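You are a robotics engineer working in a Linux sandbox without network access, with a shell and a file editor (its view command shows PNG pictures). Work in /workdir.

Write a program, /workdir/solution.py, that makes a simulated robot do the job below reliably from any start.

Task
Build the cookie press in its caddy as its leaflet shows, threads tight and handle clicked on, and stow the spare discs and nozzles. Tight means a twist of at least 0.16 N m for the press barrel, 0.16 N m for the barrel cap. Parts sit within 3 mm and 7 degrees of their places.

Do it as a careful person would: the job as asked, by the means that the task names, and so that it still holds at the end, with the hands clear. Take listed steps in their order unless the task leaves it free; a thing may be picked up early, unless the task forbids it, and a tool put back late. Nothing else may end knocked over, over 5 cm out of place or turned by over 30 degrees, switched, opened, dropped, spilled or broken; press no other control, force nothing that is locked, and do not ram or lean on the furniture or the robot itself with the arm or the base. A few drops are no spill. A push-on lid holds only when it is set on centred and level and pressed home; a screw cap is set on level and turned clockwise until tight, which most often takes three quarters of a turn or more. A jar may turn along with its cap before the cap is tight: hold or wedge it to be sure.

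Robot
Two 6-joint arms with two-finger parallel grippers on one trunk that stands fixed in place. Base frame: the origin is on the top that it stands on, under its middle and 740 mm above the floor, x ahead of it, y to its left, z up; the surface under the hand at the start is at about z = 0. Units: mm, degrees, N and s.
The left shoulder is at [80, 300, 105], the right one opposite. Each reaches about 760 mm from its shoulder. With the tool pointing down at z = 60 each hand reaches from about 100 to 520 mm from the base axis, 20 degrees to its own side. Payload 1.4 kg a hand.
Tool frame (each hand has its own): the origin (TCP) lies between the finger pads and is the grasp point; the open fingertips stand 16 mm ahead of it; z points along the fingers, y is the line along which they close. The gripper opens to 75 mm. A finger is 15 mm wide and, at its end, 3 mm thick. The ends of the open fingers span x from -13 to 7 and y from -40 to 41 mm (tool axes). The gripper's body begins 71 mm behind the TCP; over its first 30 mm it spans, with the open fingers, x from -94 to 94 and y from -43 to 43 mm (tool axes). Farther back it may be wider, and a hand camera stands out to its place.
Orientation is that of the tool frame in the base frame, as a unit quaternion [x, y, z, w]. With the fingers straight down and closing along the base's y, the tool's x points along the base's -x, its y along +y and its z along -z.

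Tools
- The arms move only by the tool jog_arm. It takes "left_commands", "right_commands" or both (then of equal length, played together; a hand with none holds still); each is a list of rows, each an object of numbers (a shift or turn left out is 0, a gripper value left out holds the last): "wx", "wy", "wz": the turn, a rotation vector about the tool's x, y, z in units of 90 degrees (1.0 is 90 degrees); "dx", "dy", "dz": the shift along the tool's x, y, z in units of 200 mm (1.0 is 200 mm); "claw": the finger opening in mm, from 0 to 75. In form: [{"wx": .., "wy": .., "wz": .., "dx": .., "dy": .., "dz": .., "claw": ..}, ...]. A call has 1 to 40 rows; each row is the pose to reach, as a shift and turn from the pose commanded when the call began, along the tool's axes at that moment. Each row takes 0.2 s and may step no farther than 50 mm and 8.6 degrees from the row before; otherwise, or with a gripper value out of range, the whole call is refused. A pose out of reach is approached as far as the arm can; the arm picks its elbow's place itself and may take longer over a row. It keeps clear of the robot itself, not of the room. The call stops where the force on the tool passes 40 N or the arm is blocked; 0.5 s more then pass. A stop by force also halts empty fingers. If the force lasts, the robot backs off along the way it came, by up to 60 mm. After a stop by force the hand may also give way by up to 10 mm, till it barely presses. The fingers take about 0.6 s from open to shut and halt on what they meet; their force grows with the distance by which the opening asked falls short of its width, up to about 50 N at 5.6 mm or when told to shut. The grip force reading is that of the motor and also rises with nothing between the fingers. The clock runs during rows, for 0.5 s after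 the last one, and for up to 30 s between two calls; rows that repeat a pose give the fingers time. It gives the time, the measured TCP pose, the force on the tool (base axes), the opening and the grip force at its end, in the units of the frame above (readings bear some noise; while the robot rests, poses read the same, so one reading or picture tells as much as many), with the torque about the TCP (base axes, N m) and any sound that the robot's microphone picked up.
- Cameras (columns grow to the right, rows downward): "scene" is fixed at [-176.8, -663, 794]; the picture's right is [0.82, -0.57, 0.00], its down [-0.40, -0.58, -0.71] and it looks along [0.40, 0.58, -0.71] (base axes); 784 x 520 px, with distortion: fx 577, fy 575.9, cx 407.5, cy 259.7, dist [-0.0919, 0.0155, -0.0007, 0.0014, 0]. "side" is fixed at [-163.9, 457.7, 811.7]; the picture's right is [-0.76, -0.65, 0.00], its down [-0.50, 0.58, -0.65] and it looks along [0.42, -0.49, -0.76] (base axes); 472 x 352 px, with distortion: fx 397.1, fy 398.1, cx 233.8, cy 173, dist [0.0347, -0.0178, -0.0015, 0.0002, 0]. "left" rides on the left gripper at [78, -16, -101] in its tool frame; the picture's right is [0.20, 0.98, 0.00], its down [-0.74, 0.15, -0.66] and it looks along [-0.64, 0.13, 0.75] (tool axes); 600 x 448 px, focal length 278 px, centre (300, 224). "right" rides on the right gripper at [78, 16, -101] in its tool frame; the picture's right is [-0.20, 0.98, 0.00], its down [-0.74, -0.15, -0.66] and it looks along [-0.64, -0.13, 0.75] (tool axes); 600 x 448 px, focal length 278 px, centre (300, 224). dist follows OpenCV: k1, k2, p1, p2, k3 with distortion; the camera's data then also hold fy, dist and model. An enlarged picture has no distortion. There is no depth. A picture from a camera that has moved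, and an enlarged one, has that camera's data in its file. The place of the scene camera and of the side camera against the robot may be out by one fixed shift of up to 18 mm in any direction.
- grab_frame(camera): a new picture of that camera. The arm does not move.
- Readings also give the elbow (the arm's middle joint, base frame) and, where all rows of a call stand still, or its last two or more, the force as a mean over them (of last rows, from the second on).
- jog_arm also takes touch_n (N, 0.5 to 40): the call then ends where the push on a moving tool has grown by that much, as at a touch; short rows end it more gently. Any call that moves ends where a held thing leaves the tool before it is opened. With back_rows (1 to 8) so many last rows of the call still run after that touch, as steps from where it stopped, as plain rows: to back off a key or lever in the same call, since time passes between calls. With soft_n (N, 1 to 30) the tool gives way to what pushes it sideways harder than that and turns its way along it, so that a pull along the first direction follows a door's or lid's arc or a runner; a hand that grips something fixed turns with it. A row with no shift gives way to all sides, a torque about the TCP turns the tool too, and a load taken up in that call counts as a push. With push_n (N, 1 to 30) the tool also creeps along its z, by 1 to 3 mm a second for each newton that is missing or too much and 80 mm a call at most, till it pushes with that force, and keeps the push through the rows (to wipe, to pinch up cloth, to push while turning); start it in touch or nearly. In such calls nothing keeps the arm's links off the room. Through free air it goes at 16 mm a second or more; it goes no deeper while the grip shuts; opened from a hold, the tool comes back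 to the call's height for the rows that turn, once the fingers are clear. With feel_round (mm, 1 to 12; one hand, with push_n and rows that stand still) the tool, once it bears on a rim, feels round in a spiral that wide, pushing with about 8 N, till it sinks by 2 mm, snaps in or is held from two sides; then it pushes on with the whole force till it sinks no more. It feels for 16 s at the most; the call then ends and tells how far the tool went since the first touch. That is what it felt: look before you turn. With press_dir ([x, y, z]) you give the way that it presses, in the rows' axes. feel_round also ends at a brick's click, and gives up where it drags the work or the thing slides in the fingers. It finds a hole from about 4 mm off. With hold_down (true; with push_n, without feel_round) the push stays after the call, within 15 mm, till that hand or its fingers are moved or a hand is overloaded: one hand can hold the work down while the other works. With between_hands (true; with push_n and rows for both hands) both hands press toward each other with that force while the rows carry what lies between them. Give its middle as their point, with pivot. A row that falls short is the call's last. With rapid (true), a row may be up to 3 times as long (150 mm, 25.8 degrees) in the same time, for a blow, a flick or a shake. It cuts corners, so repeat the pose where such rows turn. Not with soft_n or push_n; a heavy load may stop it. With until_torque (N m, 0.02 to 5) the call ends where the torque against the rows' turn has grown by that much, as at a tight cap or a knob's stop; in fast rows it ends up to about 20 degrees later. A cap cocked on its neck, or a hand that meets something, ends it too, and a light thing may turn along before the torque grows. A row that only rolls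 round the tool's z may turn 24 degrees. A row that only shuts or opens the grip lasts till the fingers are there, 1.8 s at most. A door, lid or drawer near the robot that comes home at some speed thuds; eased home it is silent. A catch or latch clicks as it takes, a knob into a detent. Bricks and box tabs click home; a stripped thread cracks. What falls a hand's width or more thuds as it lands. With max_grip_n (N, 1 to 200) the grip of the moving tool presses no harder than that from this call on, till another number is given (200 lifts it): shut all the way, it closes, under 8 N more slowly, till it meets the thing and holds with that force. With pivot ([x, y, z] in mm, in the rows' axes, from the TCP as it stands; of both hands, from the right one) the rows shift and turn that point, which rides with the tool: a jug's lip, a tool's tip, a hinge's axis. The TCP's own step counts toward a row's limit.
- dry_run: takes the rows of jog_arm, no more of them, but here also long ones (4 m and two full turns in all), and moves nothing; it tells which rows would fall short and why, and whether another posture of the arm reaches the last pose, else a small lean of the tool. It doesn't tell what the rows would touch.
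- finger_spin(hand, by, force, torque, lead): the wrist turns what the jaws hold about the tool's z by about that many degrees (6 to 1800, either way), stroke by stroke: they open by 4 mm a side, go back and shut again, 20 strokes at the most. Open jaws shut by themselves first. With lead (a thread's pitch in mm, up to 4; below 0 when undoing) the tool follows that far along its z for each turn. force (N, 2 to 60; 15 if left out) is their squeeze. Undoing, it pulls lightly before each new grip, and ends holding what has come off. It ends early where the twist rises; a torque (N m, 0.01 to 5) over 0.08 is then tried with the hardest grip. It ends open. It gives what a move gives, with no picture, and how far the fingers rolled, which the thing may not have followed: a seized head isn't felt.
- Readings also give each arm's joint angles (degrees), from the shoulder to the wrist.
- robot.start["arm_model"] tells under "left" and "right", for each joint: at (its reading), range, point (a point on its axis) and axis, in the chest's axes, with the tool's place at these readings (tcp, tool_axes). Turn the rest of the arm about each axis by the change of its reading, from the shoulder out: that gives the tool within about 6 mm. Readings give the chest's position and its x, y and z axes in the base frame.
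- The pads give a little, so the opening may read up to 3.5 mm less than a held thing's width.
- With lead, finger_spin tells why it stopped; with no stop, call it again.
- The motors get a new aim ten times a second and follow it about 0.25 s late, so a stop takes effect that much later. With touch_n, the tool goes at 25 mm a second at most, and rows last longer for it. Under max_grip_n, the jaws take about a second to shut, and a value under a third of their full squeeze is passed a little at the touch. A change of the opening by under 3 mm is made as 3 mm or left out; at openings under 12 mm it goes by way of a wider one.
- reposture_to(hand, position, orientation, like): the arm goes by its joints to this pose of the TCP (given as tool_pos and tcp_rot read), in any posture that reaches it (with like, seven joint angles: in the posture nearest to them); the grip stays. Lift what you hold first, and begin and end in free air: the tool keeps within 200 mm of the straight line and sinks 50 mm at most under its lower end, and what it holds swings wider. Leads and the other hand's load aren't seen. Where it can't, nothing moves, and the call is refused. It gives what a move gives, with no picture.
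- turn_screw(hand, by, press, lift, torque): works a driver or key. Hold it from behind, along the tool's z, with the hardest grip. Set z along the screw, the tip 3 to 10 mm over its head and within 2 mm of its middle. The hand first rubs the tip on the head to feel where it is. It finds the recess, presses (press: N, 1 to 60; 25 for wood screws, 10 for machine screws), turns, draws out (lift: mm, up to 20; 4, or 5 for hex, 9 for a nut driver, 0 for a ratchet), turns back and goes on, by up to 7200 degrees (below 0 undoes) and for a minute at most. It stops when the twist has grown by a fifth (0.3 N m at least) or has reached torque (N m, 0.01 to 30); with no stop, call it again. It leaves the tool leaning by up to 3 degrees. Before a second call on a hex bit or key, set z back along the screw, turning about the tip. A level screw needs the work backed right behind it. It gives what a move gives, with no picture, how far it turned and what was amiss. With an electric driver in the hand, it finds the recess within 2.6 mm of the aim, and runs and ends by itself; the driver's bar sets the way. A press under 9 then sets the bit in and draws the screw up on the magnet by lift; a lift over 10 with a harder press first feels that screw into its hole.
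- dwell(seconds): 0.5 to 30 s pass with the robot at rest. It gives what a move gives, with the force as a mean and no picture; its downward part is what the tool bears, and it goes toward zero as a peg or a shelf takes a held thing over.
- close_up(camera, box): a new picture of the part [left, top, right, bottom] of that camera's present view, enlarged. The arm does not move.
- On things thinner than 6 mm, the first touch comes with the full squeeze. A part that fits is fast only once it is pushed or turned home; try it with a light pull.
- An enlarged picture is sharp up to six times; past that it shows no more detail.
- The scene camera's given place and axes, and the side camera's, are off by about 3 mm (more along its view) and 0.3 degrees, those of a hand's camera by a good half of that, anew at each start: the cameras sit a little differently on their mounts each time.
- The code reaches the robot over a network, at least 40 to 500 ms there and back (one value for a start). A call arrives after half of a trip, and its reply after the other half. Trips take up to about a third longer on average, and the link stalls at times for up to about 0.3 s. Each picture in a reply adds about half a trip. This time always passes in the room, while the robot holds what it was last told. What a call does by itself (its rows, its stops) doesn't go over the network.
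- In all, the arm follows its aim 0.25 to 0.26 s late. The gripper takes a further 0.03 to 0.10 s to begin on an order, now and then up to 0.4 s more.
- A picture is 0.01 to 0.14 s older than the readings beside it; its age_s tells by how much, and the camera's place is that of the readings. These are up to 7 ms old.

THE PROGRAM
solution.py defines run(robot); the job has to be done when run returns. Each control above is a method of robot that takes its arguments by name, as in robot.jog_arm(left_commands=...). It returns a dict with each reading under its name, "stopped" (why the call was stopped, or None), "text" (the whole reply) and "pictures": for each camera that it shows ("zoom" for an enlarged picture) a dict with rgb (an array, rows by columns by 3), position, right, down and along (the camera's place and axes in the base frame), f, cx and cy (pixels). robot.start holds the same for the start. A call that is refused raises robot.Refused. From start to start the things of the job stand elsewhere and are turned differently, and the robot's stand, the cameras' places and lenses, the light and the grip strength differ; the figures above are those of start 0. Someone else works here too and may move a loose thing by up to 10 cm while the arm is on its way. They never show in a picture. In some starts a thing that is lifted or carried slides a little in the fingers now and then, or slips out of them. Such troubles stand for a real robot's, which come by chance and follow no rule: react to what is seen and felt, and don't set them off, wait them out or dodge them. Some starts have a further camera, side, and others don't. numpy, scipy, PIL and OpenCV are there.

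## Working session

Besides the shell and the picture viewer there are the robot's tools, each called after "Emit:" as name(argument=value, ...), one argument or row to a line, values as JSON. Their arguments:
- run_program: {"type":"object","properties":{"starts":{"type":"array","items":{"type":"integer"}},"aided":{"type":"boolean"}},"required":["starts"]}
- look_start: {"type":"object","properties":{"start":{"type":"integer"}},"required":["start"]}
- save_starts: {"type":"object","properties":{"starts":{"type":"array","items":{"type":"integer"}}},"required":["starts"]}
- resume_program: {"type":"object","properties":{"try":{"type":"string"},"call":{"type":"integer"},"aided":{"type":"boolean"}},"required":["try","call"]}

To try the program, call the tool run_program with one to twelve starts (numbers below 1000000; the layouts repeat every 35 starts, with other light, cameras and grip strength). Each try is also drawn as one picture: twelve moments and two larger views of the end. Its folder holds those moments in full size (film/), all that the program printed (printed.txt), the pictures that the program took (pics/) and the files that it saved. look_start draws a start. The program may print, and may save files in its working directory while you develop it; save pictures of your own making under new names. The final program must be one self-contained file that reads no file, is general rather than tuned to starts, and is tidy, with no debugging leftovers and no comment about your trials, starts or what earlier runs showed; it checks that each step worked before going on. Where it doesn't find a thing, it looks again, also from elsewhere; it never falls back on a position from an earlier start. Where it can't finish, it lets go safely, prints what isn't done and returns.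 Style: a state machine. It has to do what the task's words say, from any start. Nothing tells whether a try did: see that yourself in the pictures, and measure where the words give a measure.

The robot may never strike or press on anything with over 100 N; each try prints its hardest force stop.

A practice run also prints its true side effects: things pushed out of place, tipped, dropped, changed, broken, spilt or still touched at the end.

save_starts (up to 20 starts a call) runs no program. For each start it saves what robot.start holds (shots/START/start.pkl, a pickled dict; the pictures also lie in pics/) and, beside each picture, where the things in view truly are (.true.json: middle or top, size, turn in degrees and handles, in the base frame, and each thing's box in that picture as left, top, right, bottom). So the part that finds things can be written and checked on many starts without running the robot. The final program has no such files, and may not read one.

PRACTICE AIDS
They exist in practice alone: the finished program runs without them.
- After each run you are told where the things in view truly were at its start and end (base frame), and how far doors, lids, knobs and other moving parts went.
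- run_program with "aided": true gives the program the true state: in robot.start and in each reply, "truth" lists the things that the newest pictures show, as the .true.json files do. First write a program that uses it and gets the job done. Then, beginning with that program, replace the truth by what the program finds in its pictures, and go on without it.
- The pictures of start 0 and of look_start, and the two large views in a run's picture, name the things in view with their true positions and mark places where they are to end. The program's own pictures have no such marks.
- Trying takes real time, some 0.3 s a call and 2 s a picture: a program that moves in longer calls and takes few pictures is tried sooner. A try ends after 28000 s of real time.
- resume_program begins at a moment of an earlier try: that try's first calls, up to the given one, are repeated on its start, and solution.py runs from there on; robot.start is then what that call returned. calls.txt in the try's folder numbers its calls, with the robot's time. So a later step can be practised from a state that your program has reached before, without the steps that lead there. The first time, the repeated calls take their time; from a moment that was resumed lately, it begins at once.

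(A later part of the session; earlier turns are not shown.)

```bash
cd /workdir; cat src/c_shapes.py src/d_arm.py
```

```text
# ---------------------------------------------------------------- the parts

SLOTS = {'green': (-118, 24), 'blue': (-64, 24), 'yellow': (-118, -20), 'purple': (-64, -20)}
PEGS = [(x, y) for x in (66, 114) for y in (24, -22)]
HOLDERS = {'green': (30, 50), 'blue': (-30, 5), 'yellow': (30, 5), 'purple': (-30, 50)}
PEDESTAL = (0, -45)
DECK = 14.0


def plate(shape, half_x, half_y, top, rounding, paint):
    inner = rectangle(half_x - rounding, half_y - rounding, top - rounding)
    for start, end in zip(inner, np.roll(inner, 1, 0)):
        shape.cone(start, end, (rounding, rounding), 8.0)
    lips = [rectangle(half_x - rounding + c, half_y - rounding + c, top - rounding + s)
            for c, s, _ in polygon(rounding, 0, 16)[:5]]
    shape.solid(np.vstack(lips + [rectangle(half_x, half_y, 1)]), paint)
    shape.block(0, top, half=(half_x, half_y))


def socket(shape, at, outer, inner, bottom, top, chamfer, paint):
    rim, foot = rectangle(*outer, top, *at), rectangle(*outer, bottom, *at)
    throat = rectangle(*inner, top - chamfer, *at)
    for loop in (rim, foot, throat):
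        shape.loop(loop)
    for start, end in zip(rim, foot):
        shape.line(start, end)
    mouth = rectangle(inner[0] + chamfer, inner[1] + chamfer, top, *at)
    shape.walls([rim, foot, throat, mouth, rectangle(*inner, bottom, *at)], paint)
    shape.block(bottom, top, half=outer, at=at)


def caddy_shape():
    shape = Shape()
    plate(shape, 150, 50, DECK, 3, 'teal')
    for paint, at in SLOTS.items():
        socket(shape, at, (23.3, 5.45), (20.15, 2.35), DECK, 28, 1.5, paint)
    pocket = [hexagon(31.1, 23), hexagon(31.1, DECK), hexagon(26.4, 21), hexagon(26.4, DECK)]
    for loop in pocket:
        shape.loop(loop, 5.0)
    shape.walls(pocket + [hexagon(28.4, 23)], 'teal')
    shape.block(DECK, 23, 35)
    for x, y in PEGS:
        shape.lathe([(7.4, DECK), (7.4, 26), (5.4, 28)], 'teal', (0, 1), x, y)
        shape.block(DECK, 28, 7.4, at=(x, y))
    return shape


def drainer_shape():
    shape = Shape()
    plate(shape, 62, 75, 6, 2, 'slate')
    for at in HOLDERS.values():
        socket(shape, at, (23.5, 5.5), (21.5, 3.5), 6, 21.5, 0.1, 'slate')
    shape.block(6, 16, 14, at=PEDESTAL)
    return shape


def disc_shape(paint):
    shape = Shape()
    shape.lathe([(20, -2), (20, 2)], paint)
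    shape.block(-2, 2, 20)
    return shape


def nozzle_shape():
    shape = Shape()
    shape.lathe([(11, 0), (11, 16), (3.5, 40)], 'grey', (0, 2))
    shape.circle(2.55, 40)
    for bottom, top, radius in ((0, 20, 11), (20, 30, 8.5), (30, 40, 5.5)):
        shape.block(bottom, top, radius)
    return shape


def ring_shape():
    shape = Shape()
    foot, shoulder = hexagon(26, 0), hexagon(26, 19)
    for loop in (foot, shoulder):
        shape.loop(loop, 4.0)
    for start, end in zip(foot, shoulder):
        shape.line(start, end, 4.0)
    shape.solid(np.vstack([foot, shoulder]), 'black')
    shape.lathe([(23.5, 19), (23.5, 28)], 'black')
    shape.block(0, 19, 28)
    shape.block(19, 28, 23.5)
    return shape


def barrel_shape():
    shape = Shape()
    shape.lathe([(27.5, 0), (27.5, 14)], 'steel')
    shape.lathe([(21.5, 14), (21.5, 125)], 'steel')
    shape.block(0, 14, 27.5)
    shape.block(14, 125, 21.5)
    return shape


def plunger_shape():
    shape = Shape()
    shape.lathe([(17, 0), (17, 8)], 'white')
    shape.lathe([(4.95, 8), (4.95, 158.5), (3.45, 160)], 'steel')
    shape.block(0, 8, 17)
    shape.block(8, 160, 5)
    return shape


def cap_shape():
    shape = Shape()
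    shape.lathe([(26.5, 0), (26.5, 18)], 'black')
    shape.block(0, 18, 26.5)
    return shape


def handle_shape():
    shape = Shape()
    shape.lathe([(9.8, 0), (9.8, 16)], 'red', (0,))
    shape.lathe([(18, 16)] + [(14.5 + c, 23.5 + s) for c, s, _ in polygon(3.5, 0, 12)[:4]], 'red', (0, 1, 2, 3))
    shape.block(0, 16, 9.8)
    shape.block(16, 27, 18)
    return shape


def fingers_shape(opening):
    shape = Shape()
    sections = ((16, -6.5, 0, 1.8), (-8.6, -24.2, 0, 5.8), (-48.9, -61.5, 2.6, 21.6))
    for side in (1, -1):
        loops = [np.array([[7, inner, z], [7, outer, z], [back, outer, z], [back, inner, z]]) * [1, side, 1]
                 + [0, side * opening / 2, 0] for z, back, inner, outer in sections]
        shape.loop(loops[0], 1.5)
        for near, far, step in zip(loops, loops[1:], (2.0, 6.0)):
            shape.solid(np.vstack([near, far]), 'black')
            for start, end in zip(near, far):
                shape.line(start, end, step)
    shape.solid(np.vstack([rectangle(50, 25 + opening / 2, z, -43) for z in (-56, -100)]), 'black')
    return shape


# ---------------------------------------------------------------- an arm and its model

UPPER_ARM, FOREARM, FOREARM_BEND, WRIST = 264.0, 252.24, 13.76, 74.0
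FLANGE = shift(44, 0, 166)
JOINT_LOW = np.array([-148, -88, 2, -88, 2, -118.0])
JOINT_HIGH = np.array([173, 118, 175, 88, 178, 118.0])
REST = np.array([0, -30, 85, 80, 90, 0.0])
LINK_MASSES = ((1, 1.24, (0, 0, 132)), (2, 0.85, (-30, 0, 122)), (3, 0.46, (0, 0, 37)), (4, 0.35, (0, 0, 5)),
               (5, 0.7, (-39, 0, -96)))

# What the readings don't know: joint offsets, joint give under weight (degrees per N m),
# and a twist each at the arm's foot and at its tool.
ERROR_GUESS = np.r_[np.zeros(6), 0, 0.05, 0.05, 0.5, 1.4, 0, 0, 0, 0, 0, -1.43, 0, np.zeros(6)]
ERROR_SPREAD = np.r_[1.5, 1.5, 1.5, 3, 3, 3, 1e-3, 0.03, 0.05, 0.25, 0.6, 1e-3,
                     3, 3, 1.5, 0.3, 0.3, 1e-3, 2, 2, 3, 0.3, 0.3, 1e-3]


def chain(side, angles):
    """The frames of the six links, the last being the tool's."""
    q = np.moveaxis(np.asarray(angles, float), -1, 0)
    links = [shift(60, side * 300, 104.8) @ turn(Z, -side * q[0]) @ shift(20)]
    links.append(links[-1] @ turn(Y, q[1]))
    links.append(links[-1] @ shift(z=UPPER_ARM) @ turn(Y, q[2]))
    links.append(links[-1] @ shift(*turn(Y, -FOREARM_BEND)[:3, 2] * FOREARM) @ turn(Y, q[3]))
    links.append(links[-1] @ shift(z=WRIST) @ turn(X, -side * (q[4] - 90)))
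    links.append(links[-1] @ turn(Z, -side * q[5]) @ FLANGE)
    return np.stack(links, -3)


def unchain(side, tool):
    """The joint angles for poses of the tool; NaN where a pose is out of reach."""
    wrist = (tool @ invert(FLANGE))[..., :3, 3] - [60, side * 300, 104.8]
    swing = heading(wrist)
    local = turn(Z, -swing) @ tool
    pitch = wrap(np.degrees(np.arctan2(local[..., 0, 2], local[..., 2, 2])) - 120) + 120
    lean = -np.degrees(np.arcsin(np.clip(local[..., 1, 2], -1, 1)))
    roll = heading((turn(X, -lean) @ turn(Y, -pitch) @ local)[..., 0])
    out = length(wrist[..., :2]) - 20 - WRIST * np.sin(np.radians(pitch))
    up = wrist[..., 2] - WRIST * np.cos(np.radians(pitch))
    cosine = (out ** 2 + up ** 2 - UPPER_ARM ** 2 - FOREARM ** 2) / (2 * UPPER_ARM * FOREARM)
    bend = np.arccos(np.where(np.abs(cosine) <= 1, cosine, np.nan))
    shoulder = np.degrees(np.arctan2(out, up) - np.arctan2(FOREARM * np.sin(bend), UPPER_ARM + FOREARM * cosine))
    elbow = np.degrees(bend) + FOREARM_BEND
    return np.stack([-side * swing, shoulder, elbow, pitch - shoulder - elbow, 90 - side * lean, -side * roll], -1)


def joint_axes(side, links):
    """A point on each joint's axis and the axis itself."""
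    points = links[..., :3, 3][..., [0, 1, 2, 3, 4, 4], :]
    points[..., 0, :] = 60, side * 300, 0
    axes = [-side * links[..., 0, :3, 2], *(links[..., i, :3, 1] for i in (1, 2, 3)),
            -side * links[..., 4, :3, 0], -side * links[..., 5, :3, 2]]
    return points, np.stack(axes, -2)


def weight_torques(side, angles):
    links = chain(side, angles)
    points, axes = joint_axes(side, links)
    torques = np.zeros(np.shape(angles))
    for link, mass, centre in LINK_MASSES:
        lever = carry(links[..., link, :, :], [centre]) - points
        torques += (np.cross(lever, [0, 0, -9.81e-3 * mass]) * axes).sum(-1) * (np.arange(6) <= link)
    return torques


def joint_room(angles):
    """Degrees to the nearest joint limit; negative for angles that can't be had."""
    return np.nan_to_num(np.minimum(angles - JOINT_LOW, JOINT_HIGH - angles).min(-1), nan=-99)


def sphere_table(side):
    """Rows of (link, x, y, z, radius, margin, jaw); jaw tells which way a sphere goes as the fingers open."""
    rows = [(0, -20, 0, z, 48, 10, 0) for z in (-85, -45)] + [(0, -5, 0, 0, 52, 10, 0)]
    rows += [(1, 0, 0, z, 36, 15, 0) for z in range(50, 240, 36)] + [(2, -15, 0, 5, 54, 15, 0)]
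    rows += [(2, -60, 0, z, 36, 15, 0) for z in range(25, 246, 44)]
    rows += [(3, 0, 0, 10, 42, 12, 0), (3, -45, 0, 50, 44, 12, 0), (4, 0, 0, 5, 40, 12, 0)]
    rows += [(5, -44, 0, z, 36, 10, 0) for z in (-140, -110)]
    rows += [(5, x, y, -80, 20, 6, 0) for x in (-76, -44, -12) for y in (-28, 0, 28)]
    rows += [(5, x, -0.2 * side * x, 0.3 * x - 140, 12, 8, 0) for x in (0, 20, 40, 60)]
    rows += [(5, 82, -16 * side, -107, 23, 8, 0)]
    for z, back, radius, count, margin in ((14.5, -6.5, 1.5, 3, 0.5), (8, -12, 1.8, 4, 1), (0, -18, 2.3, 4, 1.5),
                                           (-10, -26, 3.3, 4, 2), (-21, -37, 5.5, 4, 2), (-34, -49, 8, 4, 3),
                                           (-48, -66, 11, 4, 3), (-61, -92, 13, 4, 4)):
        rows += [(5, x, jaw * radius, z, radius, margin, jaw)
                 for x in np.linspace(back + radius, 7 - radius, count) for jaw in (1, -1)]
    return np.array(rows, float)


class Setback(Exception):
    """A step did not work out; the job thinks again."""


def read_pose(reading, name):
    return frame(Rotation.from_quat(reading[name + '_tcp_rot']).as_matrix(), reading[name + '_tool_pos'])


def camera_pose(picture):
    return frame(np.array([picture['right'], picture['down'], picture['along']]).T, picture['position'])


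def zoom_box(view, points, most=5.0):
    """The part of a view, as close_up takes it, that holds these points."""
    pixels = np.clip(view.project(points), 0, view.size)
    low, high = pixels.min(0), pixels.max(0)
    half = view.size / 2 * np.clip(((high - low) / view.size).max(), 1 / most, 1)
    middle = np.clip((low + high) / 2, half, view.size - half)
    return np.r_[middle - half, middle + half].tolist()


class Arm:
    """One arm. Joint angles are those that it reads; poses are where the tool truly is."""

    def __init__(self, robot, name, side):
        self.robot, self.name, self.side = robot, name, side
        self.errors = ERROR_GUESS.copy()
        self.spheres = sphere_table(side)
        self.load, self.in_step = None, False
        self.take(robot.start)
        self.goal = self.aim = self.angles
        self.picture = robot.start['pictures'][name]
        self.mount = invert(read_pose(robot.start, name)) @ camera_pose(self.picture)
        fingers = align(fingers_shape(self.opening), np.eye(4), [View(self.picture, self.mount)], [], np.eye(4),
                        (2, 2, 2, 0.15, 0.15, 0.15), widths=(6, 4, 2.5, 1.5, 1))
        self.lens = invert(fingers.pose) @ self.mount if fingers.match > 0.5 else self.mount

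    def take(self, reading):
        self.angles = unchain(self.side, read_pose(reading, self.name))
        self.opening = reading[self.name + '_opening']
        self.force = np.array(reading.get(self.name + '_mean force', reading[self.name + '_ft_force']))
        self.torque = np.array(reading[self.name + '_torque'])
        self.reading = reading

    def slack(self, angles, errors):
        return errors[:6] + errors[6:12] * weight_torques(self.side, angles)

    def ends(self, errors):
        foot = shift(60, self.side * 300)
        return nudge(foot, errors[12:18]) @ invert(foot), nudge(np.eye(4), errors[18:])

    def links(self, angles, errors=None):
        errors = self.errors if errors is None else errors
        foot, tip = self.ends(errors)
        links = foot @ chain(self.side, angles + self.slack(angles, errors))
        links[..., 5, :, :] = links[..., 5, :, :] @ tip
        return links

    def tool(self, angles=None, errors=None):
        return self.links(self.angles if angles is None else angles, errors)[..., 5, :, :]

    def solve(self, tool):
        foot, tip = self.ends(self.errors)
        true = unchain(self.side, invert(foot) @ tool @ invert(tip))
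        return true - self.slack(true - self.slack(true, self.errors), self.errors)

    def body(self, links, opening):
        """The middles of the spheres that make up the arm."""
        local = self.spheres[:, 1:4] + self.spheres[:, 6:] * [0, opening / 2, 0]
        return np.concatenate([carry(links[..., i, :, :], local[self.spheres[:, 0] == i]) for i in range(6)], -2)

    def look(self, points=None, most=5.0):
        """A new view of the hand's camera, enlarged on the points if there are any."""
        if points is None:
            picture = self.robot.grab_frame(camera=self.name)['pictures'][self.name]
        else:
            box = zoom_box(View(self.picture, self.tool() @ self.lens), points, most)
            picture = self.robot.close_up(camera=self.name, box=box)['pictures']['zoom']
        self.angles = unchain(self.side, camera_pose(picture) @ invert(self.mount))
        return View(picture, self.tool() @ self.lens)

    def fingers(self):
        return fingers_shape(self.opening), self.tool()

    def get_in_step(self):
        """Makes the commanded pose known again, as a stopped call leaves it open."""
        pose = chain(self.side, self.angles)[5]
        try:
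            self.take(self.robot.reposture_to(hand=self.name, position=pose[:3, 3].tolist(),
                                              orientation=Rotation.from_matrix(pose[:3, :3]).as_quat().tolist()))
        except self.robot.Refused:
            return
        self.goal = self.aim = unchain(self.side, pose)
        self.in_step = True

    def send(self, path, claw=None, **options):
        """Commands the joint angles row by row; tells whether they all ran."""
        for first in range(0, len(path), 40):
            part = path[first:first + 40]
            steps = invert(chain(self.side, self.aim)[5]) @ chain(self.side, part)[:, 5]
            rows = [dict(zip(('dx', 'dy', 'dz', 'wx', 'wy', 'wz'),
                             (twist_between(np.eye(4), step) / np.repeat([200, 90], 3)).tolist())) for step in steps]
            if claw is not None:
                rows = [dict(row, claw=float(claw)) for row in rows]
            self.take(self.robot.jog_arm(**{self.name + '_commands': rows}, **options))
            self.aim = part[-1]
            if self.reading['stopped'] or any('out of reach' in key for key in self.reading):
                self.goal = self.aim = self.angles
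                self.in_step = False
                return False
        return True

    def paced(self, corners, pace):
        """Rows along straight joint moves through the corners, easing in and out of each."""
        rows = []
        for start, end in zip(corners, corners[1:]):
            tools = chain(self.side, np.linspace(start, end, 13))[:, 5]
            steps = np.abs([twist_between(a, b) for a, b in zip(tools, tools[1:])])
            count = int(np.ceil(12 * 1.3 * max(length(steps[:, :3]).max() / pace, length(steps[:, 3:]).max() / 8)))
            share = np.linspace(0, 1, max(count, 1) + 1)[1:]
            rows += list(start + (end - start) * (share - 0.04 * np.sin(2 * np.pi * share))[:, None])
        return rows

    def follow(self, corners, claw=None):
        pace = 30 if self.load else 45
        if not self.send(self.paced([self.aim] + list(corners), pace) + [corners[-1]], claw):
            raise Setback(f'the {self.name} arm was stopped on its way')
        self.goal = self.aim

    def glide(self, tool, pace=12.0, claw=None):
        """Moves the tool straight to a pose, keeping the lead that the command has over the goal."""
        start = self.tool(self.goal)
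        twist = twist_between(start, tool)
        count = int(np.ceil(max(length(twist[:3]) / pace, length(twist[3:]) / 5, 1)))
        path = self.solve(np.array([nudge(start, twist * k / count) for k in (*range(1, count + 1), count)]))
        if joint_room(path).min() < 0:
            raise Setback(f'the {self.name} arm cannot reach there')
        if not self.send(self.within_limits(path + self.aim - self.goal), claw):
            raise Setback(f'the {self.name} arm was stopped')
        self.goal = path[-1]

    def within_limits(self, angles):
        return np.clip(angles, JOINT_LOW + 0.1, JOINT_HIGH - 0.1)

    def settle(self, tool, pace=12.0, weights=(1, 1, 0.5, 1.5, 1.5, 1.5), within=0.7):
        """Glides to a pose in free air, then leads the command until the readings agree with it."""
        self.glide(tool, pace)
        for _ in range(3):
            here = self.tool()
            miss = twist_between(here, tool)
            if length(miss * weights) < within:
                break
            lead = self.solve(nudge(here, 0.9 * miss * np.sign(weights))) - self.angles
            aim = self.goal + np.clip(self.aim + lead - self.goal, -1.5, 1.5)
            if not self.send(self.within_limits([aim, aim])):
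                raise Setback(f'the {self.name} arm was stopped')

    def set_jaws(self, opening, rows=4, **options):
        if not self.send([self.aim] * rows, opening, **options):
            raise Setback(f'the {self.name} hand met something as its fingers moved')
```

```bash
cd /workdir; cat src/e_world.py src/f_plan.py
```

```text
# ---------------------------------------------------------------- things, grips and room to move

Kind = namedtuple('Kind', 'shape skin grips spins rests')
Grip = namedtuple('Grip', 'pose width lean cost')

PAD = 10.0
FLIP = turn(X, 180)
ANY_SPIN = np.arange(0, 360, 15.0)
LEANS = (0, 10, 20, 30, 40, 50, 60, 70, -15, -30, -45, -60)
LYING_LEANS = (90, 110, -90)


def side_grips(width, floors, cost=0.0, leans=LEANS):
    """Grips across a thing's axis, leaning off it, whose fingertips stay above one of the floors."""
    grips = []
    for rank, floor in enumerate(floors):
        for lean in leans:
            height = floor + (16 - PAD) * np.cos(np.radians(lean)) + 7 * abs(np.sin(np.radians(lean)))
            grips.append(Grip(shift(z=height) @ turn(Y, 180 - lean) @ shift(z=-PAD), width, lean,
                              cost + 6 * rank + 0.25 * min(abs(lean), 60) + 0.3 * np.clip(max(-lean, lean - 40), 0, 30)))
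    return grips


def make_kind(shape, grips=(), spins=ANY_SPIN, rests=(np.eye(4),)):
    skin = [polygon(radius, z, 10) for _, _, middle, _, _, half, radius in shape.blocks
            for z in np.linspace(middle - half, middle + half, 2 + int(half / 8))]
    return Kind(shape, np.vstack(skin), list(grips), spins, rests)


def disc_kind(paint):
    by_faces = Grip(turn(X, 90) @ shift(z=-18), 4.0, 90, 0.0)
    return make_kind(disc_shape(paint), [by_faces] + side_grips(40, [-0.4], 30), np.arange(0, 360, 10.0),
                     [shift(z=2)])


KINDS = {
    'caddy': make_kind(caddy_shape()),
    'drainer': make_kind(drainer_shape()),
    'nozzle': make_kind(nozzle_shape(), side_grips(22, [3.5])),
    'ring': make_kind(ring_shape(), [grip._replace(pose=turn(Z, 30) @ grip.pose) for grip in side_grips(52, [11.5])],
                      np.arange(0, 360, 60.0)),
    'barrel': make_kind(barrel_shape(), side_grips(43, [65, 85, 45]) + side_grips(43, [50], leans=LYING_LEANS),
                        rests=[np.eye(4), shift(z=27.5) @ turn(Y, 93)]),
    'plunger': make_kind(plunger_shape(), side_grips(10, [132])),
    'cap': make_kind(cap_shape(), side_grips(53, [4])),
    'handle': make_kind(handle_shape(), side_grips(36, [13])),
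    **{paint: disc_kind(paint) for paint in ('red', *SLOTS)},
}


class Thing:
    """A part of the job. It stands on the table, rides on another thing, is in a hand or is not known."""

    def __init__(self, kind):
        self.name, self.kind, self.shape = kind, KINDS[kind], KINDS[kind].shape
        self.base = self.local = self.seat = None

    @property
    def pose(self):
        if isinstance(self.base, Arm):
            return self.base.tool() @ self.local
        return self.local if self.base is None else self.base.pose @ self.local

    @property
    def middle(self):
        return carry(self.pose, [self.shape.middle])[0]

    @property
    def standing(self):
        return self.local is not None and not isinstance(self.base, Arm)

    def put(self, local, base=None):
        self.base, self.local = base, local


def box_corners(shape, pose, margin=0.0):
    return carry(pose, grid(*zip(shape.low - margin, shape.high + margin)))


class Furniture:
    """Whatever stands about besides the job's things, as distances in a grid of cells."""

    CELL = 10.0
    CORNER = np.array([-400.0, -1100.0, 0.0])
    CELLS = (125, 220, 70)

    def __init__(self):
        self.places = self.CORNER + self.CELL * np.moveaxis(np.indices(self.CELLS), 0, -1)
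        x, y, z = np.moveaxis(self.places, -1, 0)
        self.fixed = (np.hypot(x + 0.31 * np.maximum(z - 60, 0), y) < np.where(z < 90, 50, 32)) | (x > 690)
        self.fixed |= (z < 5) & (np.abs(x - 60) < 35) & (np.abs(np.abs(y) - 300) < 100)
        self.fill((z < 195) | (x > 560))

    def fill(self, taken):
        self.field = (ndimage.distance_transform_edt(~(taken | self.fixed)) * self.CELL).astype(np.float32)

    def distance(self, points):
        cells = np.moveaxis((points - self.CORNER) / self.CELL, -1, 0)
        return ndimage.map_coordinates(self.field, cells, order=1, mode='nearest')


class World:
    """What is known of the table, and the ways that an arm can take over it."""

    JOINT_LEVERS = np.array([5, 5, 4, 3, 3, 1.5])
    WAY_MARGIN = 14.0

    def __init__(self, arms, things):
        self.arms, self.things = arms, things
        self.furniture = Furniture()
        self.random = np.random.default_rng(0)

    def scene(self, arm=None, without=()):
        """The shapes in the way of a camera."""
        shapes = [(thing.shape, thing.pose) for thing in self.things if thing.local is not None and thing not in without]
        return shapes + [arm.fingers()] if arm else shapes

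    def obstacles(self, without=()):
        return [(thing.shape, thing.pose) for thing in self.things if thing.standing and thing not in without]

    def clearance(self, arm, angles, opening, obstacles, load=None):
        """How much room the arm, and the points that it carries, have beyond their margins."""
        links = arm.links(angles)
        spheres, table = arm.body(links, opening), arm.spheres
        link, radius, margin = table[:, 0], table[:, 4], table[:, 5]
        if load is not None:
            spheres = np.concatenate([spheres, carry(links[:, 5], load)], 1)
            link, radius, margin = (np.r_[column, np.full(len(load), value)]
                                    for column, value in ((link, 6), (radius, 0), (margin, 2)))
        trunk, hand, moving = link <= 1, link >= 4, link >= 2
        gaps = [length(spheres[:, hand, None] - spheres[:, None, trunk]) - radius[hand, None] - radius[trunk] - 14]
        spheres, size = spheres[:, moving], (radius + margin)[moving]
        gaps += [spheres[..., 2] - size, self.furniture.distance(spheres) - size - 8]
        for other in self.arms:
            if other is not arm:
                big = other.spheres[:, 4] > 10
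                theirs = other.body(other.links(other.angles), other.opening)[big]
                gaps.append(length(spheres[:, size > 9, None] - theirs) - size[size > 9, None] - other.spheres[big, 4] - 35)
        room = np.min([gap.reshape(len(angles), -1).min(1) for gap in gaps], 0)
        for shape, pose in obstacles:
            local = carry(invert(pose), spheres)
            rows, columns = np.nonzero(((local > shape.low - size[:, None] - 30)
                                        & (local < shape.high + size[:, None] + 30)).all(-1))
            np.minimum.at(room, rows, shape.distance(local[rows, columns]) - size[columns])
        return np.minimum(room, 30)

    def route(self, arm, goal, opening):
        """Corners of a free way from the arm's angles to the goal, or None."""
        obstacles = self.obstacles()
        load = carry(arm.load.local, arm.load.kind.skin) if arm.load else None
        ends = np.array([arm.angles, goal])
        room_at_ends = self.clearance(arm, ends, opening, obstacles, load)

        def free(angles):
            from_ends = length((angles[:, None] - ends) * self.JOINT_LEVERS)
            need = np.minimum((room_at_ends - 1.5 + 0.15 * from_ends).min(1), self.WAY_MARGIN)
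            return (self.clearance(arm, angles, opening, obstacles, load) >= need) & (joint_room(angles) >= 0)

        raised = grid([0], [-6, -14, -25, -40], [0, -10], [0], [0], [0])
        nodes = [*(ends[:, None] + raised).reshape(-1, 6), *(np.r_[end[0], REST[1:]] for end in ends)]
        around = ends[self.random.integers(2, size=160)] + self.random.normal([0, -14, -5, 0, 0, 0], [15, 14, 14, 10, 12, 25], (160, 6))
        nodes = np.vstack([nodes, around])
        nodes = np.vstack([ends, nodes[free(nodes)]])
        spans = length((nodes[:, None] - nodes) * self.JOINT_LEVERS)
        costs, checked = spans + 40, set()
        for _ in range(250):
            before = dijkstra(costs, indices=1, return_predecessors=True)[1]
            way = [0]
            while way[-1] > 1 or len(way) == 1:
                way.append(before[way[-1]])
            if way[-1] < 0:
                return None
            for a, b in zip(way, way[1:]):
                if (a, b) not in checked and not free(np.linspace(nodes[a], nodes[b], 2 + int(spans[a, b] / 10))).all():
                    costs[a, b] = costs[b, a] = np.inf
                    break
                checked |= {(a, b), (b, a)}
            else:
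                return nodes[way[1:]]
        return None

    def travel(self, arm, goal, opening=None):
        if not arm.in_step:
            arm.get_in_step()
        corners = self.route(arm, goal, max(opening or 0, arm.opening))
        if corners is None:
            raise Setback(f'the {arm.name} arm has no free way')
        arm.follow(corners, opening)


# ---------------------------------------------------------------- planning a transfer

Stance = namedtuple('Stance', 'cost place rise')
Transfer = namedtuple('Transfer', 'cost arm grip source target final')


def wide_opening(grip):
    return min(max(grip.width + 24, 40 if grip.width > 5 else 26), 75)


def loose_opening(grip):
    return grip.width + 11


def raised(pose, rise):
    return shift(z=rise) @ pose


def likenesses(thing, pose):
    """The poses in which the thing looks and sits the same."""
    poses = pose @ turn(Z, thing.kind.spins)
    return np.concatenate([poses, poses @ FLIP]) if thing.kind.shape.low[Z] < 0 else poses


def stances(world, arm, thing, pose, grips, opening, lift):
    """For each grip the best way to hold the thing at that pose, coming and going straight down and up."""
    places = likenesses(thing, pose)
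    obstacles = world.obstacles([thing]) + [(thing.shape, pose)]
    top = carry(pose, thing.kind.skin)[:, Z].max()
    found = {}
    for number in grips:
        grip = thing.kind.grips[number]
        tools = places @ grip.pose
        rises = np.maximum(top + 16 - carry(tools, [[-6.5, 0, 16], [7, 0, 16]])[..., Z].min(1), lift)
        angles = arm.solve(raised(tools[:, None], rises[:, None] * [0, 0.3, 0.65, 1]))
        room = joint_room(angles).min(1)
        slant = angle_between(tools[:, :3, Z], np.array([0, 0, -1]))
        able = np.flatnonzero((room > 2) & (slant < 75) & (np.ptp(angles, axis=1).max(1) < 70))
        if not len(able):
            continue
        gap = world.clearance(arm, angles[able].reshape(-1, 6), opening(grip), obstacles).reshape(-1, 4)
        cost = (4 * np.maximum(7 - room[able], 0) + 3 * np.maximum(3 - gap[:, 0], 0) + 0.5 * np.maximum(12 - gap[:, 3], 0)
                + 0.15 * slant[able] + np.abs(angles[able, 0] - [0, 10, 0, 0, 90, 0]) @ [0.03, 0.12, 0, 0, 0.1, 0.04])
        cost[gap.min(1) < 0] = np.inf
        if np.isfinite(cost.min()):
            best = able[cost.argmin()]
            found[number] = Stance(cost.min(), places[best], rises[best])
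    return found


def free_spots(world, thing, near):
    """Open places on the table, those on the way between the near points first."""
    others = world.obstacles([thing])
    ys = [pose[Y, 3] for _, pose in world.obstacles()]
    spots = grid(np.arange(130, 480, 35.0), np.arange(min(ys) - 40, max(ys) + 40, 35.0), [8.0])
    gap = np.min([world.furniture.distance(spots + [0, 0, 25]) - 25]
                 + [shape.distance(carry(invert(pose), spots)) for shape, pose in others], 0) - thing.shape.high[X]
    reach = np.min([np.abs(length(spots[:, :2] - [60, arm.side * 300]) - 300) for arm in world.arms], 0)
    cost = sum(length(spots - point) for point in near) + 5 * np.maximum(80 - gap, 0) + reach
    return spots[gap > 30][np.argsort(cost[gap > 30])]


def stops_for(world, thing, goal):
    """Poses on the table where the thing could be set down on its way: upright first, then lying too."""
    spots = free_spots(world, thing, [thing.middle, goal[:3, 3]])
    upright, *lying = thing.kind.rests
    for spot in spots[:12]:
        yield shift(*spot[:2]) @ upright
    for number, spot in enumerate(spots[:90:2]):
        for rest in [upright] + lying:
            pose = turn(Z, 137.0 * number) @ rest
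            pose = shift(*spot[:2] - carry(pose, [thing.shape.middle])[0, :2]) @ pose
            skin = carry(pose, thing.kind.skin)
            if all(shape.distance(carry(invert(at), skin)).min() > 25 for shape, at in world.obstacles([thing])):
                yield pose


def plan_transfer(world, thing, goal, lift, leans):
    """The next move of the thing: to its goal, or to a stop where it can be taken anew."""
    grips = thing.kind.grips

    def holds(pose, numbers, opening, rise):
        return {(arm, number): stance for arm in world.arms
                for number, stance in stances(world, arm, thing, pose, numbers, opening, rise).items()}

    sources = holds(thing.pose, range(len(grips)), wide_opening, 40)
    targets = holds(goal, [n for n, grip in enumerate(grips) if leans[0] <= grip.lean <= leans[1]], loose_opening, lift)
    onward = {hold: (stance.cost + grips[hold[1]].cost, stance, True) for hold, stance in targets.items()}
    stops, poses, best, patience = [], stops_for(world, thing, goal), None, 8
    while sources and targets and patience:
        for stop in stops + stops:
            rest = min([stance.cost + onward[hold][0] for hold, stance in stop.items() if hold in onward], default=np.inf)
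            for hold, stance in stop.items():
                cost = stance.cost + grips[hold[1]].cost + 40 + rest
                if cost < onward.get(hold, [np.inf])[0]:
                    onward[hold] = cost, stance, False
        best = min((Transfer(stance.cost + onward[hold][0], hold[0], grips[hold[1]], stance, *onward[hold][1:])
                    for hold, stance in sources.items() if hold in onward), key=lambda plan: plan.cost, default=None)
        pose = next(poses, None)
        if pose is None or (best and best.final and best.cost < 80):
            break
        stops.append(holds(pose, range(len(grips)), wide_opening, 40))
        patience -= best is not None
    return best
```

```bash
cd /workdir; cat src/g_sight.py dev/proto.py dev/x2.py dev/mk.sh
```

```text
# ---------------------------------------------------------------- looking about

RESTING = (12, 12, 1.5, 0.5, 0.5, 10)


def relocate(shape, pose, view, scene, reach=20.0, turns=(0,), leeway=RESTING):
    """Fits a thing that should rest about at that pose."""
    middle = carry(pose, [shape.middle])[0]
    turned = [shift(*middle) @ turn(Z, angle) @ shift(*-middle) @ pose for angle in turns]
    start = max((slide(shape, guess, view, scene, reach) for guess in turned), key=lambda found: found[0])[1]
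    ray = carry(start, [shape.middle])[0] - view.eye
    if ray[Z] < -0.3 * length(ray):
        start = shift(*ray * (pose[Z, 3] - start[Z, 3]) / ray[Z]) @ start
    prior = start.copy()
    prior[Z, 3] = pose[Z, 3]
    return align(shape, start, [view], scene, prior, leeway)


def levelled(seen, rest):
    """The rest pose, moved over the table to where the thing is seen."""
    spin = (seen[:3, :3] @ rest[:3, :3].T)[:2, :2]
    pose = turn(Z, np.degrees(np.arctan2(spin[1, 0] - spin[0, 1], np.trace(spin)))) @ rest
    pose[:2, 3] = seen[:2, 3]
    return pose


class Lookout:
    """Postures from which an arm's camera can look at the table."""

    def __init__(self, world, arm):
        self.world, self.arm = world, arm
        angles = world.random.uniform([-115, -45, 45, 35, 40, -110], [115, 50, 140, 83, 140, 110], (16000, 6))
        tools = chain(arm.side, angles)[:, 5]
        self.angles = angles[(tools[:, Z, 3] > 70) & (tools[:, Z, 3] < 400) & (tools[:, Z, Z] < -0.35)]
        self.view = View(arm.picture, np.eye(4))
        pixels = grid(np.arange(0, self.view.size[1], 8), np.arange(0, self.view.size[0], 8))[:, ::-1]
        hidden = np.isfinite(cast([(fingers_shape(75), invert(arm.lens))], np.zeros(3), self.view.rays(pixels))[0])
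        hidden = hidden.reshape(-1, len(range(0, self.view.size[0], 8)))
        self.open_sight = cv2.resize((~ndimage.binary_dilation(hidden)).astype(np.uint8), tuple(self.view.size)) > 0

    def sharpness(self, points, angles=None):
        """For each posture and point: 0 if the point is out of sight, and nearer 1 the better it is seen."""
        cameras = self.arm.tool(self.angles if angles is None else angles) @ self.arm.lens
        pixels = self.view.project(carry(invert(cameras), points))
        sight = points - cameras[:, None, :3, 3]
        steep = -sight[..., Z] / length(sight)
        shown = self.view.holds(pixels, 25) & self.view.pick(self.open_sight, pixels)
        return shown * np.clip(2.5 * steep - 0.4, 0, 1) * np.minimum(300 / length(sight), 1)

    def go(self, merit):
        """Moves to the best posture that can be reached; tells whether there was one."""
        merit = merit - 1e-4 * merit.max() * length((self.angles - self.arm.angles) * World.JOINT_LEVERS)
        for batch in np.array_split(np.argsort(-merit), len(merit) // 200)[:15]:
            batch = batch[merit[batch] > 0]
            if not len(batch):
                break
            for best in batch[self.world.clearance(self.arm, self.angles[batch], 75, self.world.obstacles()) > 12][:3]:
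                try:
                    self.world.travel(self.arm, self.angles[best], 75)
                    self.arm.send([self.arm.aim])
                    return True
                except Setback:
                    continue
        return False

    def novelty(self, visited):
        """Nearer 1 the more a posture differs from those visited."""
        if not len(visited):
            return np.ones(len(self.angles))
        return np.minimum(length((self.angles[:, None] - visited) * [1, 1, 1, 1, 1, 0.5]).min(1) / 70, 1)


class Calibration:
    """A Kalman filter over both arms' errors and the caddy's place, fed with views of the caddy."""

    def __init__(self, arms, caddy):
        self.arms, self.caddy = arms, caddy
        self.spread = np.diag(np.r_[ERROR_SPREAD, ERROR_SPREAD, 20, 20, 5] ** 2)

    def forget_caddy(self):
        self.spread[-3:] = self.spread[:, -3:] = 0
        self.spread[-3:, -3:] = np.diag([60, 60, 20]) ** 2

    def update(self, arm, view, fit):
        in_camera = invert(view.pose) @ fit.pose
        size = len(ERROR_GUESS)
        first = size * self.arms.index(arm)
        used = np.r_[first:first + size, -3:0]

        def caddy_pose(step):
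            return nudge(self.caddy.pose, np.r_[step[-3:-1], 0, 0, 0, step[-1]])

        def miss(step):
            return twist_between(caddy_pose(step), arm.tool(errors=arm.errors + step[first:first + size]) @ arm.lens @ in_camera)

        step = np.zeros(len(self.spread))
        for _ in range(2):
            now, slopes = miss(step), np.zeros((6, len(step)))
            slopes[:, used] = np.transpose([(miss(step + 0.01 * way) - now) * 100 for way in np.eye(len(step))[used]])
            by_joints = slopes[:, first:first + 6] * [0.1, 0.04, 0.04, 0.08, 0.1, 0.1]
            noise = 4 * fit.spread + by_joints @ by_joints.T + np.diag([0.3, 0.3, 0.3, 0.05, 0.05, 0.05]) ** 2
            weight = invert(slopes @ self.spread @ slopes.T + noise)
            surprise = slopes @ step - now
            gain = self.spread @ slopes.T @ weight
            step = gain @ surprise
        if surprise @ weight @ surprise > 40:
            return False
        self.spread = self.spread - gain @ slopes @ self.spread
        self.caddy.put(caddy_pose(step))
        for other, change in zip(self.arms, step[:-3].reshape(2, -1)):
            other.errors = other.errors + change
        return True


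import pickle
from PIL import Image
np.set_printoptions(suppress=True,linewidth=200,precision=1)
NAMES={'cookie press caddy':'caddy','six-sided foot ring':'ring','plunger':'plunger','icing nozzle':'nozzle','press barrel':'barrel','barrel cap':'cap','plunger handle':'handle','disc drainer':'drainer',**{c+' pattern disc':c for c in('red',*SLOTS)}}
def truepose(t):
    k=NAMES[t['name']]; c=np.array(t['centre']); R=turn(Z,t['yaw'])
    if k in SLOTS or k=='red': return shift(*c)@R@turn(X,t['tilt'])
    if k=='drainer': return shift(c[0],c[1],0)@R
    return shift(*c)@R@turn(Y,t['tilt'])@shift(z=-t['size'][2]/2)
NPIC=[0]
def shot(tag,v,items,scene):
    im=(255*(np.clip(v.rgb,0,255)/255)**0.7).astype(np.uint8)
    for sh,T in items:
        P,n,e=outline(sh,T,v,[x for x in scene+items if x[0] is not sh])
        if len(P):
            uv=v.project(carry(T,P))
            for p,ok in zip(uv,nearest_edges(v,uv,n,e,0.8)[1]>0.5): cv2.circle(im,tuple((p*8).round().astype(int)),8,(0,255,0) if ok else (255,0,255),-1,cv2.LINE_AA,3)
    cv2.putText(im,f'{NPIC[0]} {tag}',(5,18),0,0.6,(0,0,255),2); Image.fromarray(im).save(f'd{NPIC[0]:03d}.jpg',quality=88); NPIC[0]+=1
class P:
    def __init__(s,robot):
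        s.robot=robot; s.arms=[Arm(robot,'left',1),Arm(robot,'right',-1)]; s.things=[]
        for t in robot.start['truth']:
            if NAMES.get(t['name'],'drainer')!='drainer': th=Thing(NAMES[t['name']]); th.put(truepose(t)); s.things.append(th)
        d=Thing('drainer'); d.put(s.by('red').pose@shift(0,45,-18)); s.things.append(d); s.caddy=s.by('caddy')
        s.w=World(s.arms,s.things); s.look={a:Lookout(s.w,a) for a in s.arms}
    def by(s,k): return [t for t in s.things if t.name==k][0]
    def truth(s,name):
        T={t['name']:t for t in s.robot.grab_frame(camera='scene')['truth']}; C=truepose(T['cookie press caddy'])
        for n,t in T.items():
            if NAMES.get(n)==name and name!='nozzle': print('   TRUTH',name,(invert(C)@truepose(t))[:3,3],'tilt',t['tilt'],'yaw',t['yaw'],'caddy',T['cookie press caddy']['centre'],T['cookie press caddy']['yaw'],{k:v for k,v in t.items() if k not in('name','centre','size','yaw','tilt','box','foot_top_z')})
    def setup(s):
        for a in s.arms:
            a.get_in_step(); T=a.tool(); a.glide(shift(z=140-T[2,3])@T,30); a.glide(shift(min(T[0,3],370),T[1,3],290)@turn(Y,140),30); a.follow([REST])
        cal=Calibration(s.arms,s.caddy); pts=carry(s.caddy.pose,grid(np.linspace(-140,140,6),[-45,45],[14]))
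        for a in s.arms:
            seen=[]
            for k in range(5):
                L=s.look[a]; ok=L.go(L.sharpness(pts).mean(1)*L.novelty(seen)); seen.append(a.angles)
                v=a.look(box_corners(s.caddy.shape,s.caddy.pose,45 if k==0 else 15)); sc=s.w.scene(a,[s.caddy])
                f=relocate(s.caddy.shape,s.caddy.pose,v,sc,45 if k<2 else 15,range(-8,9,2) if k<2 else(0,),(15,15,15,4,4,5))
                print('cal',a.name,a.angles.round(),twist_between(s.caddy.pose,f.pose),round(f.match,2),f.match>0.5 and cal.update(a,v,f))
            s.w.travel(a,REST); print(a.errors)
        F=s.w.furniture; Pl=F.places; cy=s.caddy.pose[1,3]; x0=max([480]+[t.middle[0]+50 for t in s.things if abs(t.middle[1]-cy)<220])
        F.fill((np.abs(Pl[...,1]-cy)<200)&(Pl[...,2]<250)&(Pl[...,0]>x0+0.58*Pl[...,2]))
    def use(s,arm):
        for a in s.arms:
            if a is not arm and np.abs(a.goal-REST).max()>1: s.w.travel(a,REST)
    def pick(s,th,arm,grip,st):
        s.use(arm); s.w.travel(arm,arm.solve(raised(st.place@grip.pose,st.rise)),wide_opening(grip)); arm.send([arm.aim])
        v=arm.look(box_corners(th.shape,st.place,20),4); sc=s.w.scene(arm,[th]); f=relocate(th.shape,st.place,v,sc); shot('pick '+th.name,v,[(th.shape,f.pose)],sc)
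        print('pick',th.name,arm.name,grip.lean,twist_between(st.place,f.pose),round(f.match,2))
        tool=f.pose@grip.pose; arm.settle(raised(tool,0.8*st.rise)); arm.settle(raised(tool,14)); arm.settle(tool,7)
        arm.set_jaws(0,6); print('   grip',arm.opening,arm.reading[arm.name+'_gripper_force'],twist_between(tool,arm.tool()),arm.force)
        th.put(invert(grip.pose),arm); arm.load=th; arm.glide(raised(tool,st.rise),15)
    def inhand(s,arm,v,th,sc):
        tool=arm.tool(); f=align(th.shape,th.pose,[v],sc,th.pose,(4,0.7,4,0.7,4,0.7),tool[:3,:3]); new=invert(tool)@f.pose
        print('   inhand',twist_between(th.local,new),round(f.match,2)); th.local=new; return f
    def assembly(s):
        sh=Shape(); sh.include(s.caddy.shape,np.eye(4)); parts=[t for t in s.things if t.base is s.caddy]
        for t in parts: sh.include(t.shape,t.local)
        return sh,parts+[s.caddy]
    def sight(s,arm,th,seat,mouth,C):
        sh,parts=s.assembly(); pts=np.vstack([box_corners(th.shape,th.pose,8),(C@seat)[:3,3]+grid([-55,55],[-55,55],[mouth-10])])
        v=arm.look(pts); sc=s.w.scene(arm,parts); f=relocate(sh,C,v,sc,12,leeway=(4,4,2,.6,.6,1.5))
        print('   caddy',twist_between(C,f.pose),round(f.match,2)); g=s.inhand(arm,v,th,[(sh,f.pose),arm.fingers()]); shot('aim '+th.name,v,[(sh,f.pose),(th.shape,g.pose)],[arm.fingers()]); return f.pose
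    def place(s,th,arm,grip,st,seat,mouth,over=5):
        seat=invert(s.caddy.pose)@st.place; s.w.travel(arm,arm.solve(raised(st.place@invert(th.local),st.rise))); arm.send([arm.aim])
        C=s.sight(arm,th,seat,mouth,s.caddy.pose); arm.settle(raised(C@seat@invert(th.local),mouth+7))
        C=s.sight(arm,th,seat,mouth,C); tool=C@seat@invert(th.local); arm.settle(raised(tool,mouth+3),5); print('   settled',twist_between(raised(tool,mouth+3),arm.tool()))
        for z in([mouth-5] if mouth>20 else [])+[3,-over]:
            arm.glide(raised(tool,z),6 if z>mouth-10 or z<0 else 10); print('   down',z,twist_between(tool,arm.tool()),arm.force,arm.torque,[v for k,v in arm.reading.items() if 'sound' in k])
        return C,seat,tool
    def release(s,th,arm,grip,st,tool):
        arm.glide(raised(tool,max(arm.tool()[2,3]-tool[2,3],0)-1.5)); arm.set_jaws(loose_opening(grip)); arm.load=None; arm.glide(raised(tool,st.rise),15)
    def verify(s,th,arm,C,seat):
        th.put(seat,s.caddy); arm.set_jaws(75); sh,parts=s.assembly(); v=arm.look(np.vstack([box_corners(th.shape,C@seat,35)])); f=relocate(sh,C,v,[arm.fingers()],10,leeway=(4,4,2,.6,.6,1.5))
        s.caddy.put(levelled(f.pose,s.caddy.pose)); sc=[(t.shape,f.pose@(t.local if t is not s.caddy else np.eye(4))) for t in parts if t is not th]+[arm.fingers()]
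        g=align(th.shape,f.pose@seat,[v],sc,f.pose@seat,(3,3,4,4,4,4)); print('   verify',twist_between(f.pose@seat,g.pose),round(g.match,2),round(f.match,2),'local',(invert(f.pose)@g.pose)[:3,3]); shot('ver '+th.name,v,[(th.shape,g.pose)],sc); s.truth(th.name)
    def bring(s,th,seat,mouth,leans):
        while True:
            p=plan_transfer(s.w,th,s.caddy.pose@seat,mouth+20,leans); s.pick(th,p.arm,p.grip,p.source); arm=p.arm
            if p.final: return p,*s.place(th,arm,p.grip,p.target,seat,mouth)
            st=p.target; s.w.travel(arm,arm.solve(raised(st.place@invert(th.local),st.rise))); v=arm.look(box_corners(th.shape,th.pose,10)); g=s.inhand(arm,v,th,[arm.fingers()]); shot('stage',v,[(th.shape,g.pose)],[arm.fingers()])
            tool=st.place@invert(th.local); arm.settle(raised(tool,12)); arm.glide(raised(tool,-4),5); print('   set',twist_between(tool,arm.tool()),arm.force); s.release(th,arm,p.grip,st,tool); th.put(st.place)
    def simple(s,th,seat,mouth,leans):
        p,C,seat,tool=s.bring(th,seat,mouth,leans); s.release(th,p.arm,p.grip,p.target,tool); s.verify(th,p.arm,C,seat)
def run(robot):
    s=P(robot); s.setup()
    for c in('green','purple'): s.simple(s.by(c),shift(*SLOTS[c],34)@turn(X,90),14,(90,90))
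    s.simple(s.by('nozzle'),shift(*PEGS[0],14),14,(-30,50))
    s.simple(s.by('ring'),shift(z=14),9,(-30,50))
    s.simple(s.by('red'),shift(z=42),3,(-30,40))
    s.simple(s.by('barrel'),shift(z=35),8,(-15,30))
#!/bin/bash
# mk.sh [extra dev files] -> solution.py ; always refreshes dev/sol.py (library only)
cd /workdir; cat src/*.py > dev/sol.py
cat dev/sol.py > solution.py; for f in "$@"; do cat dev/$f >> solution.py; done
```

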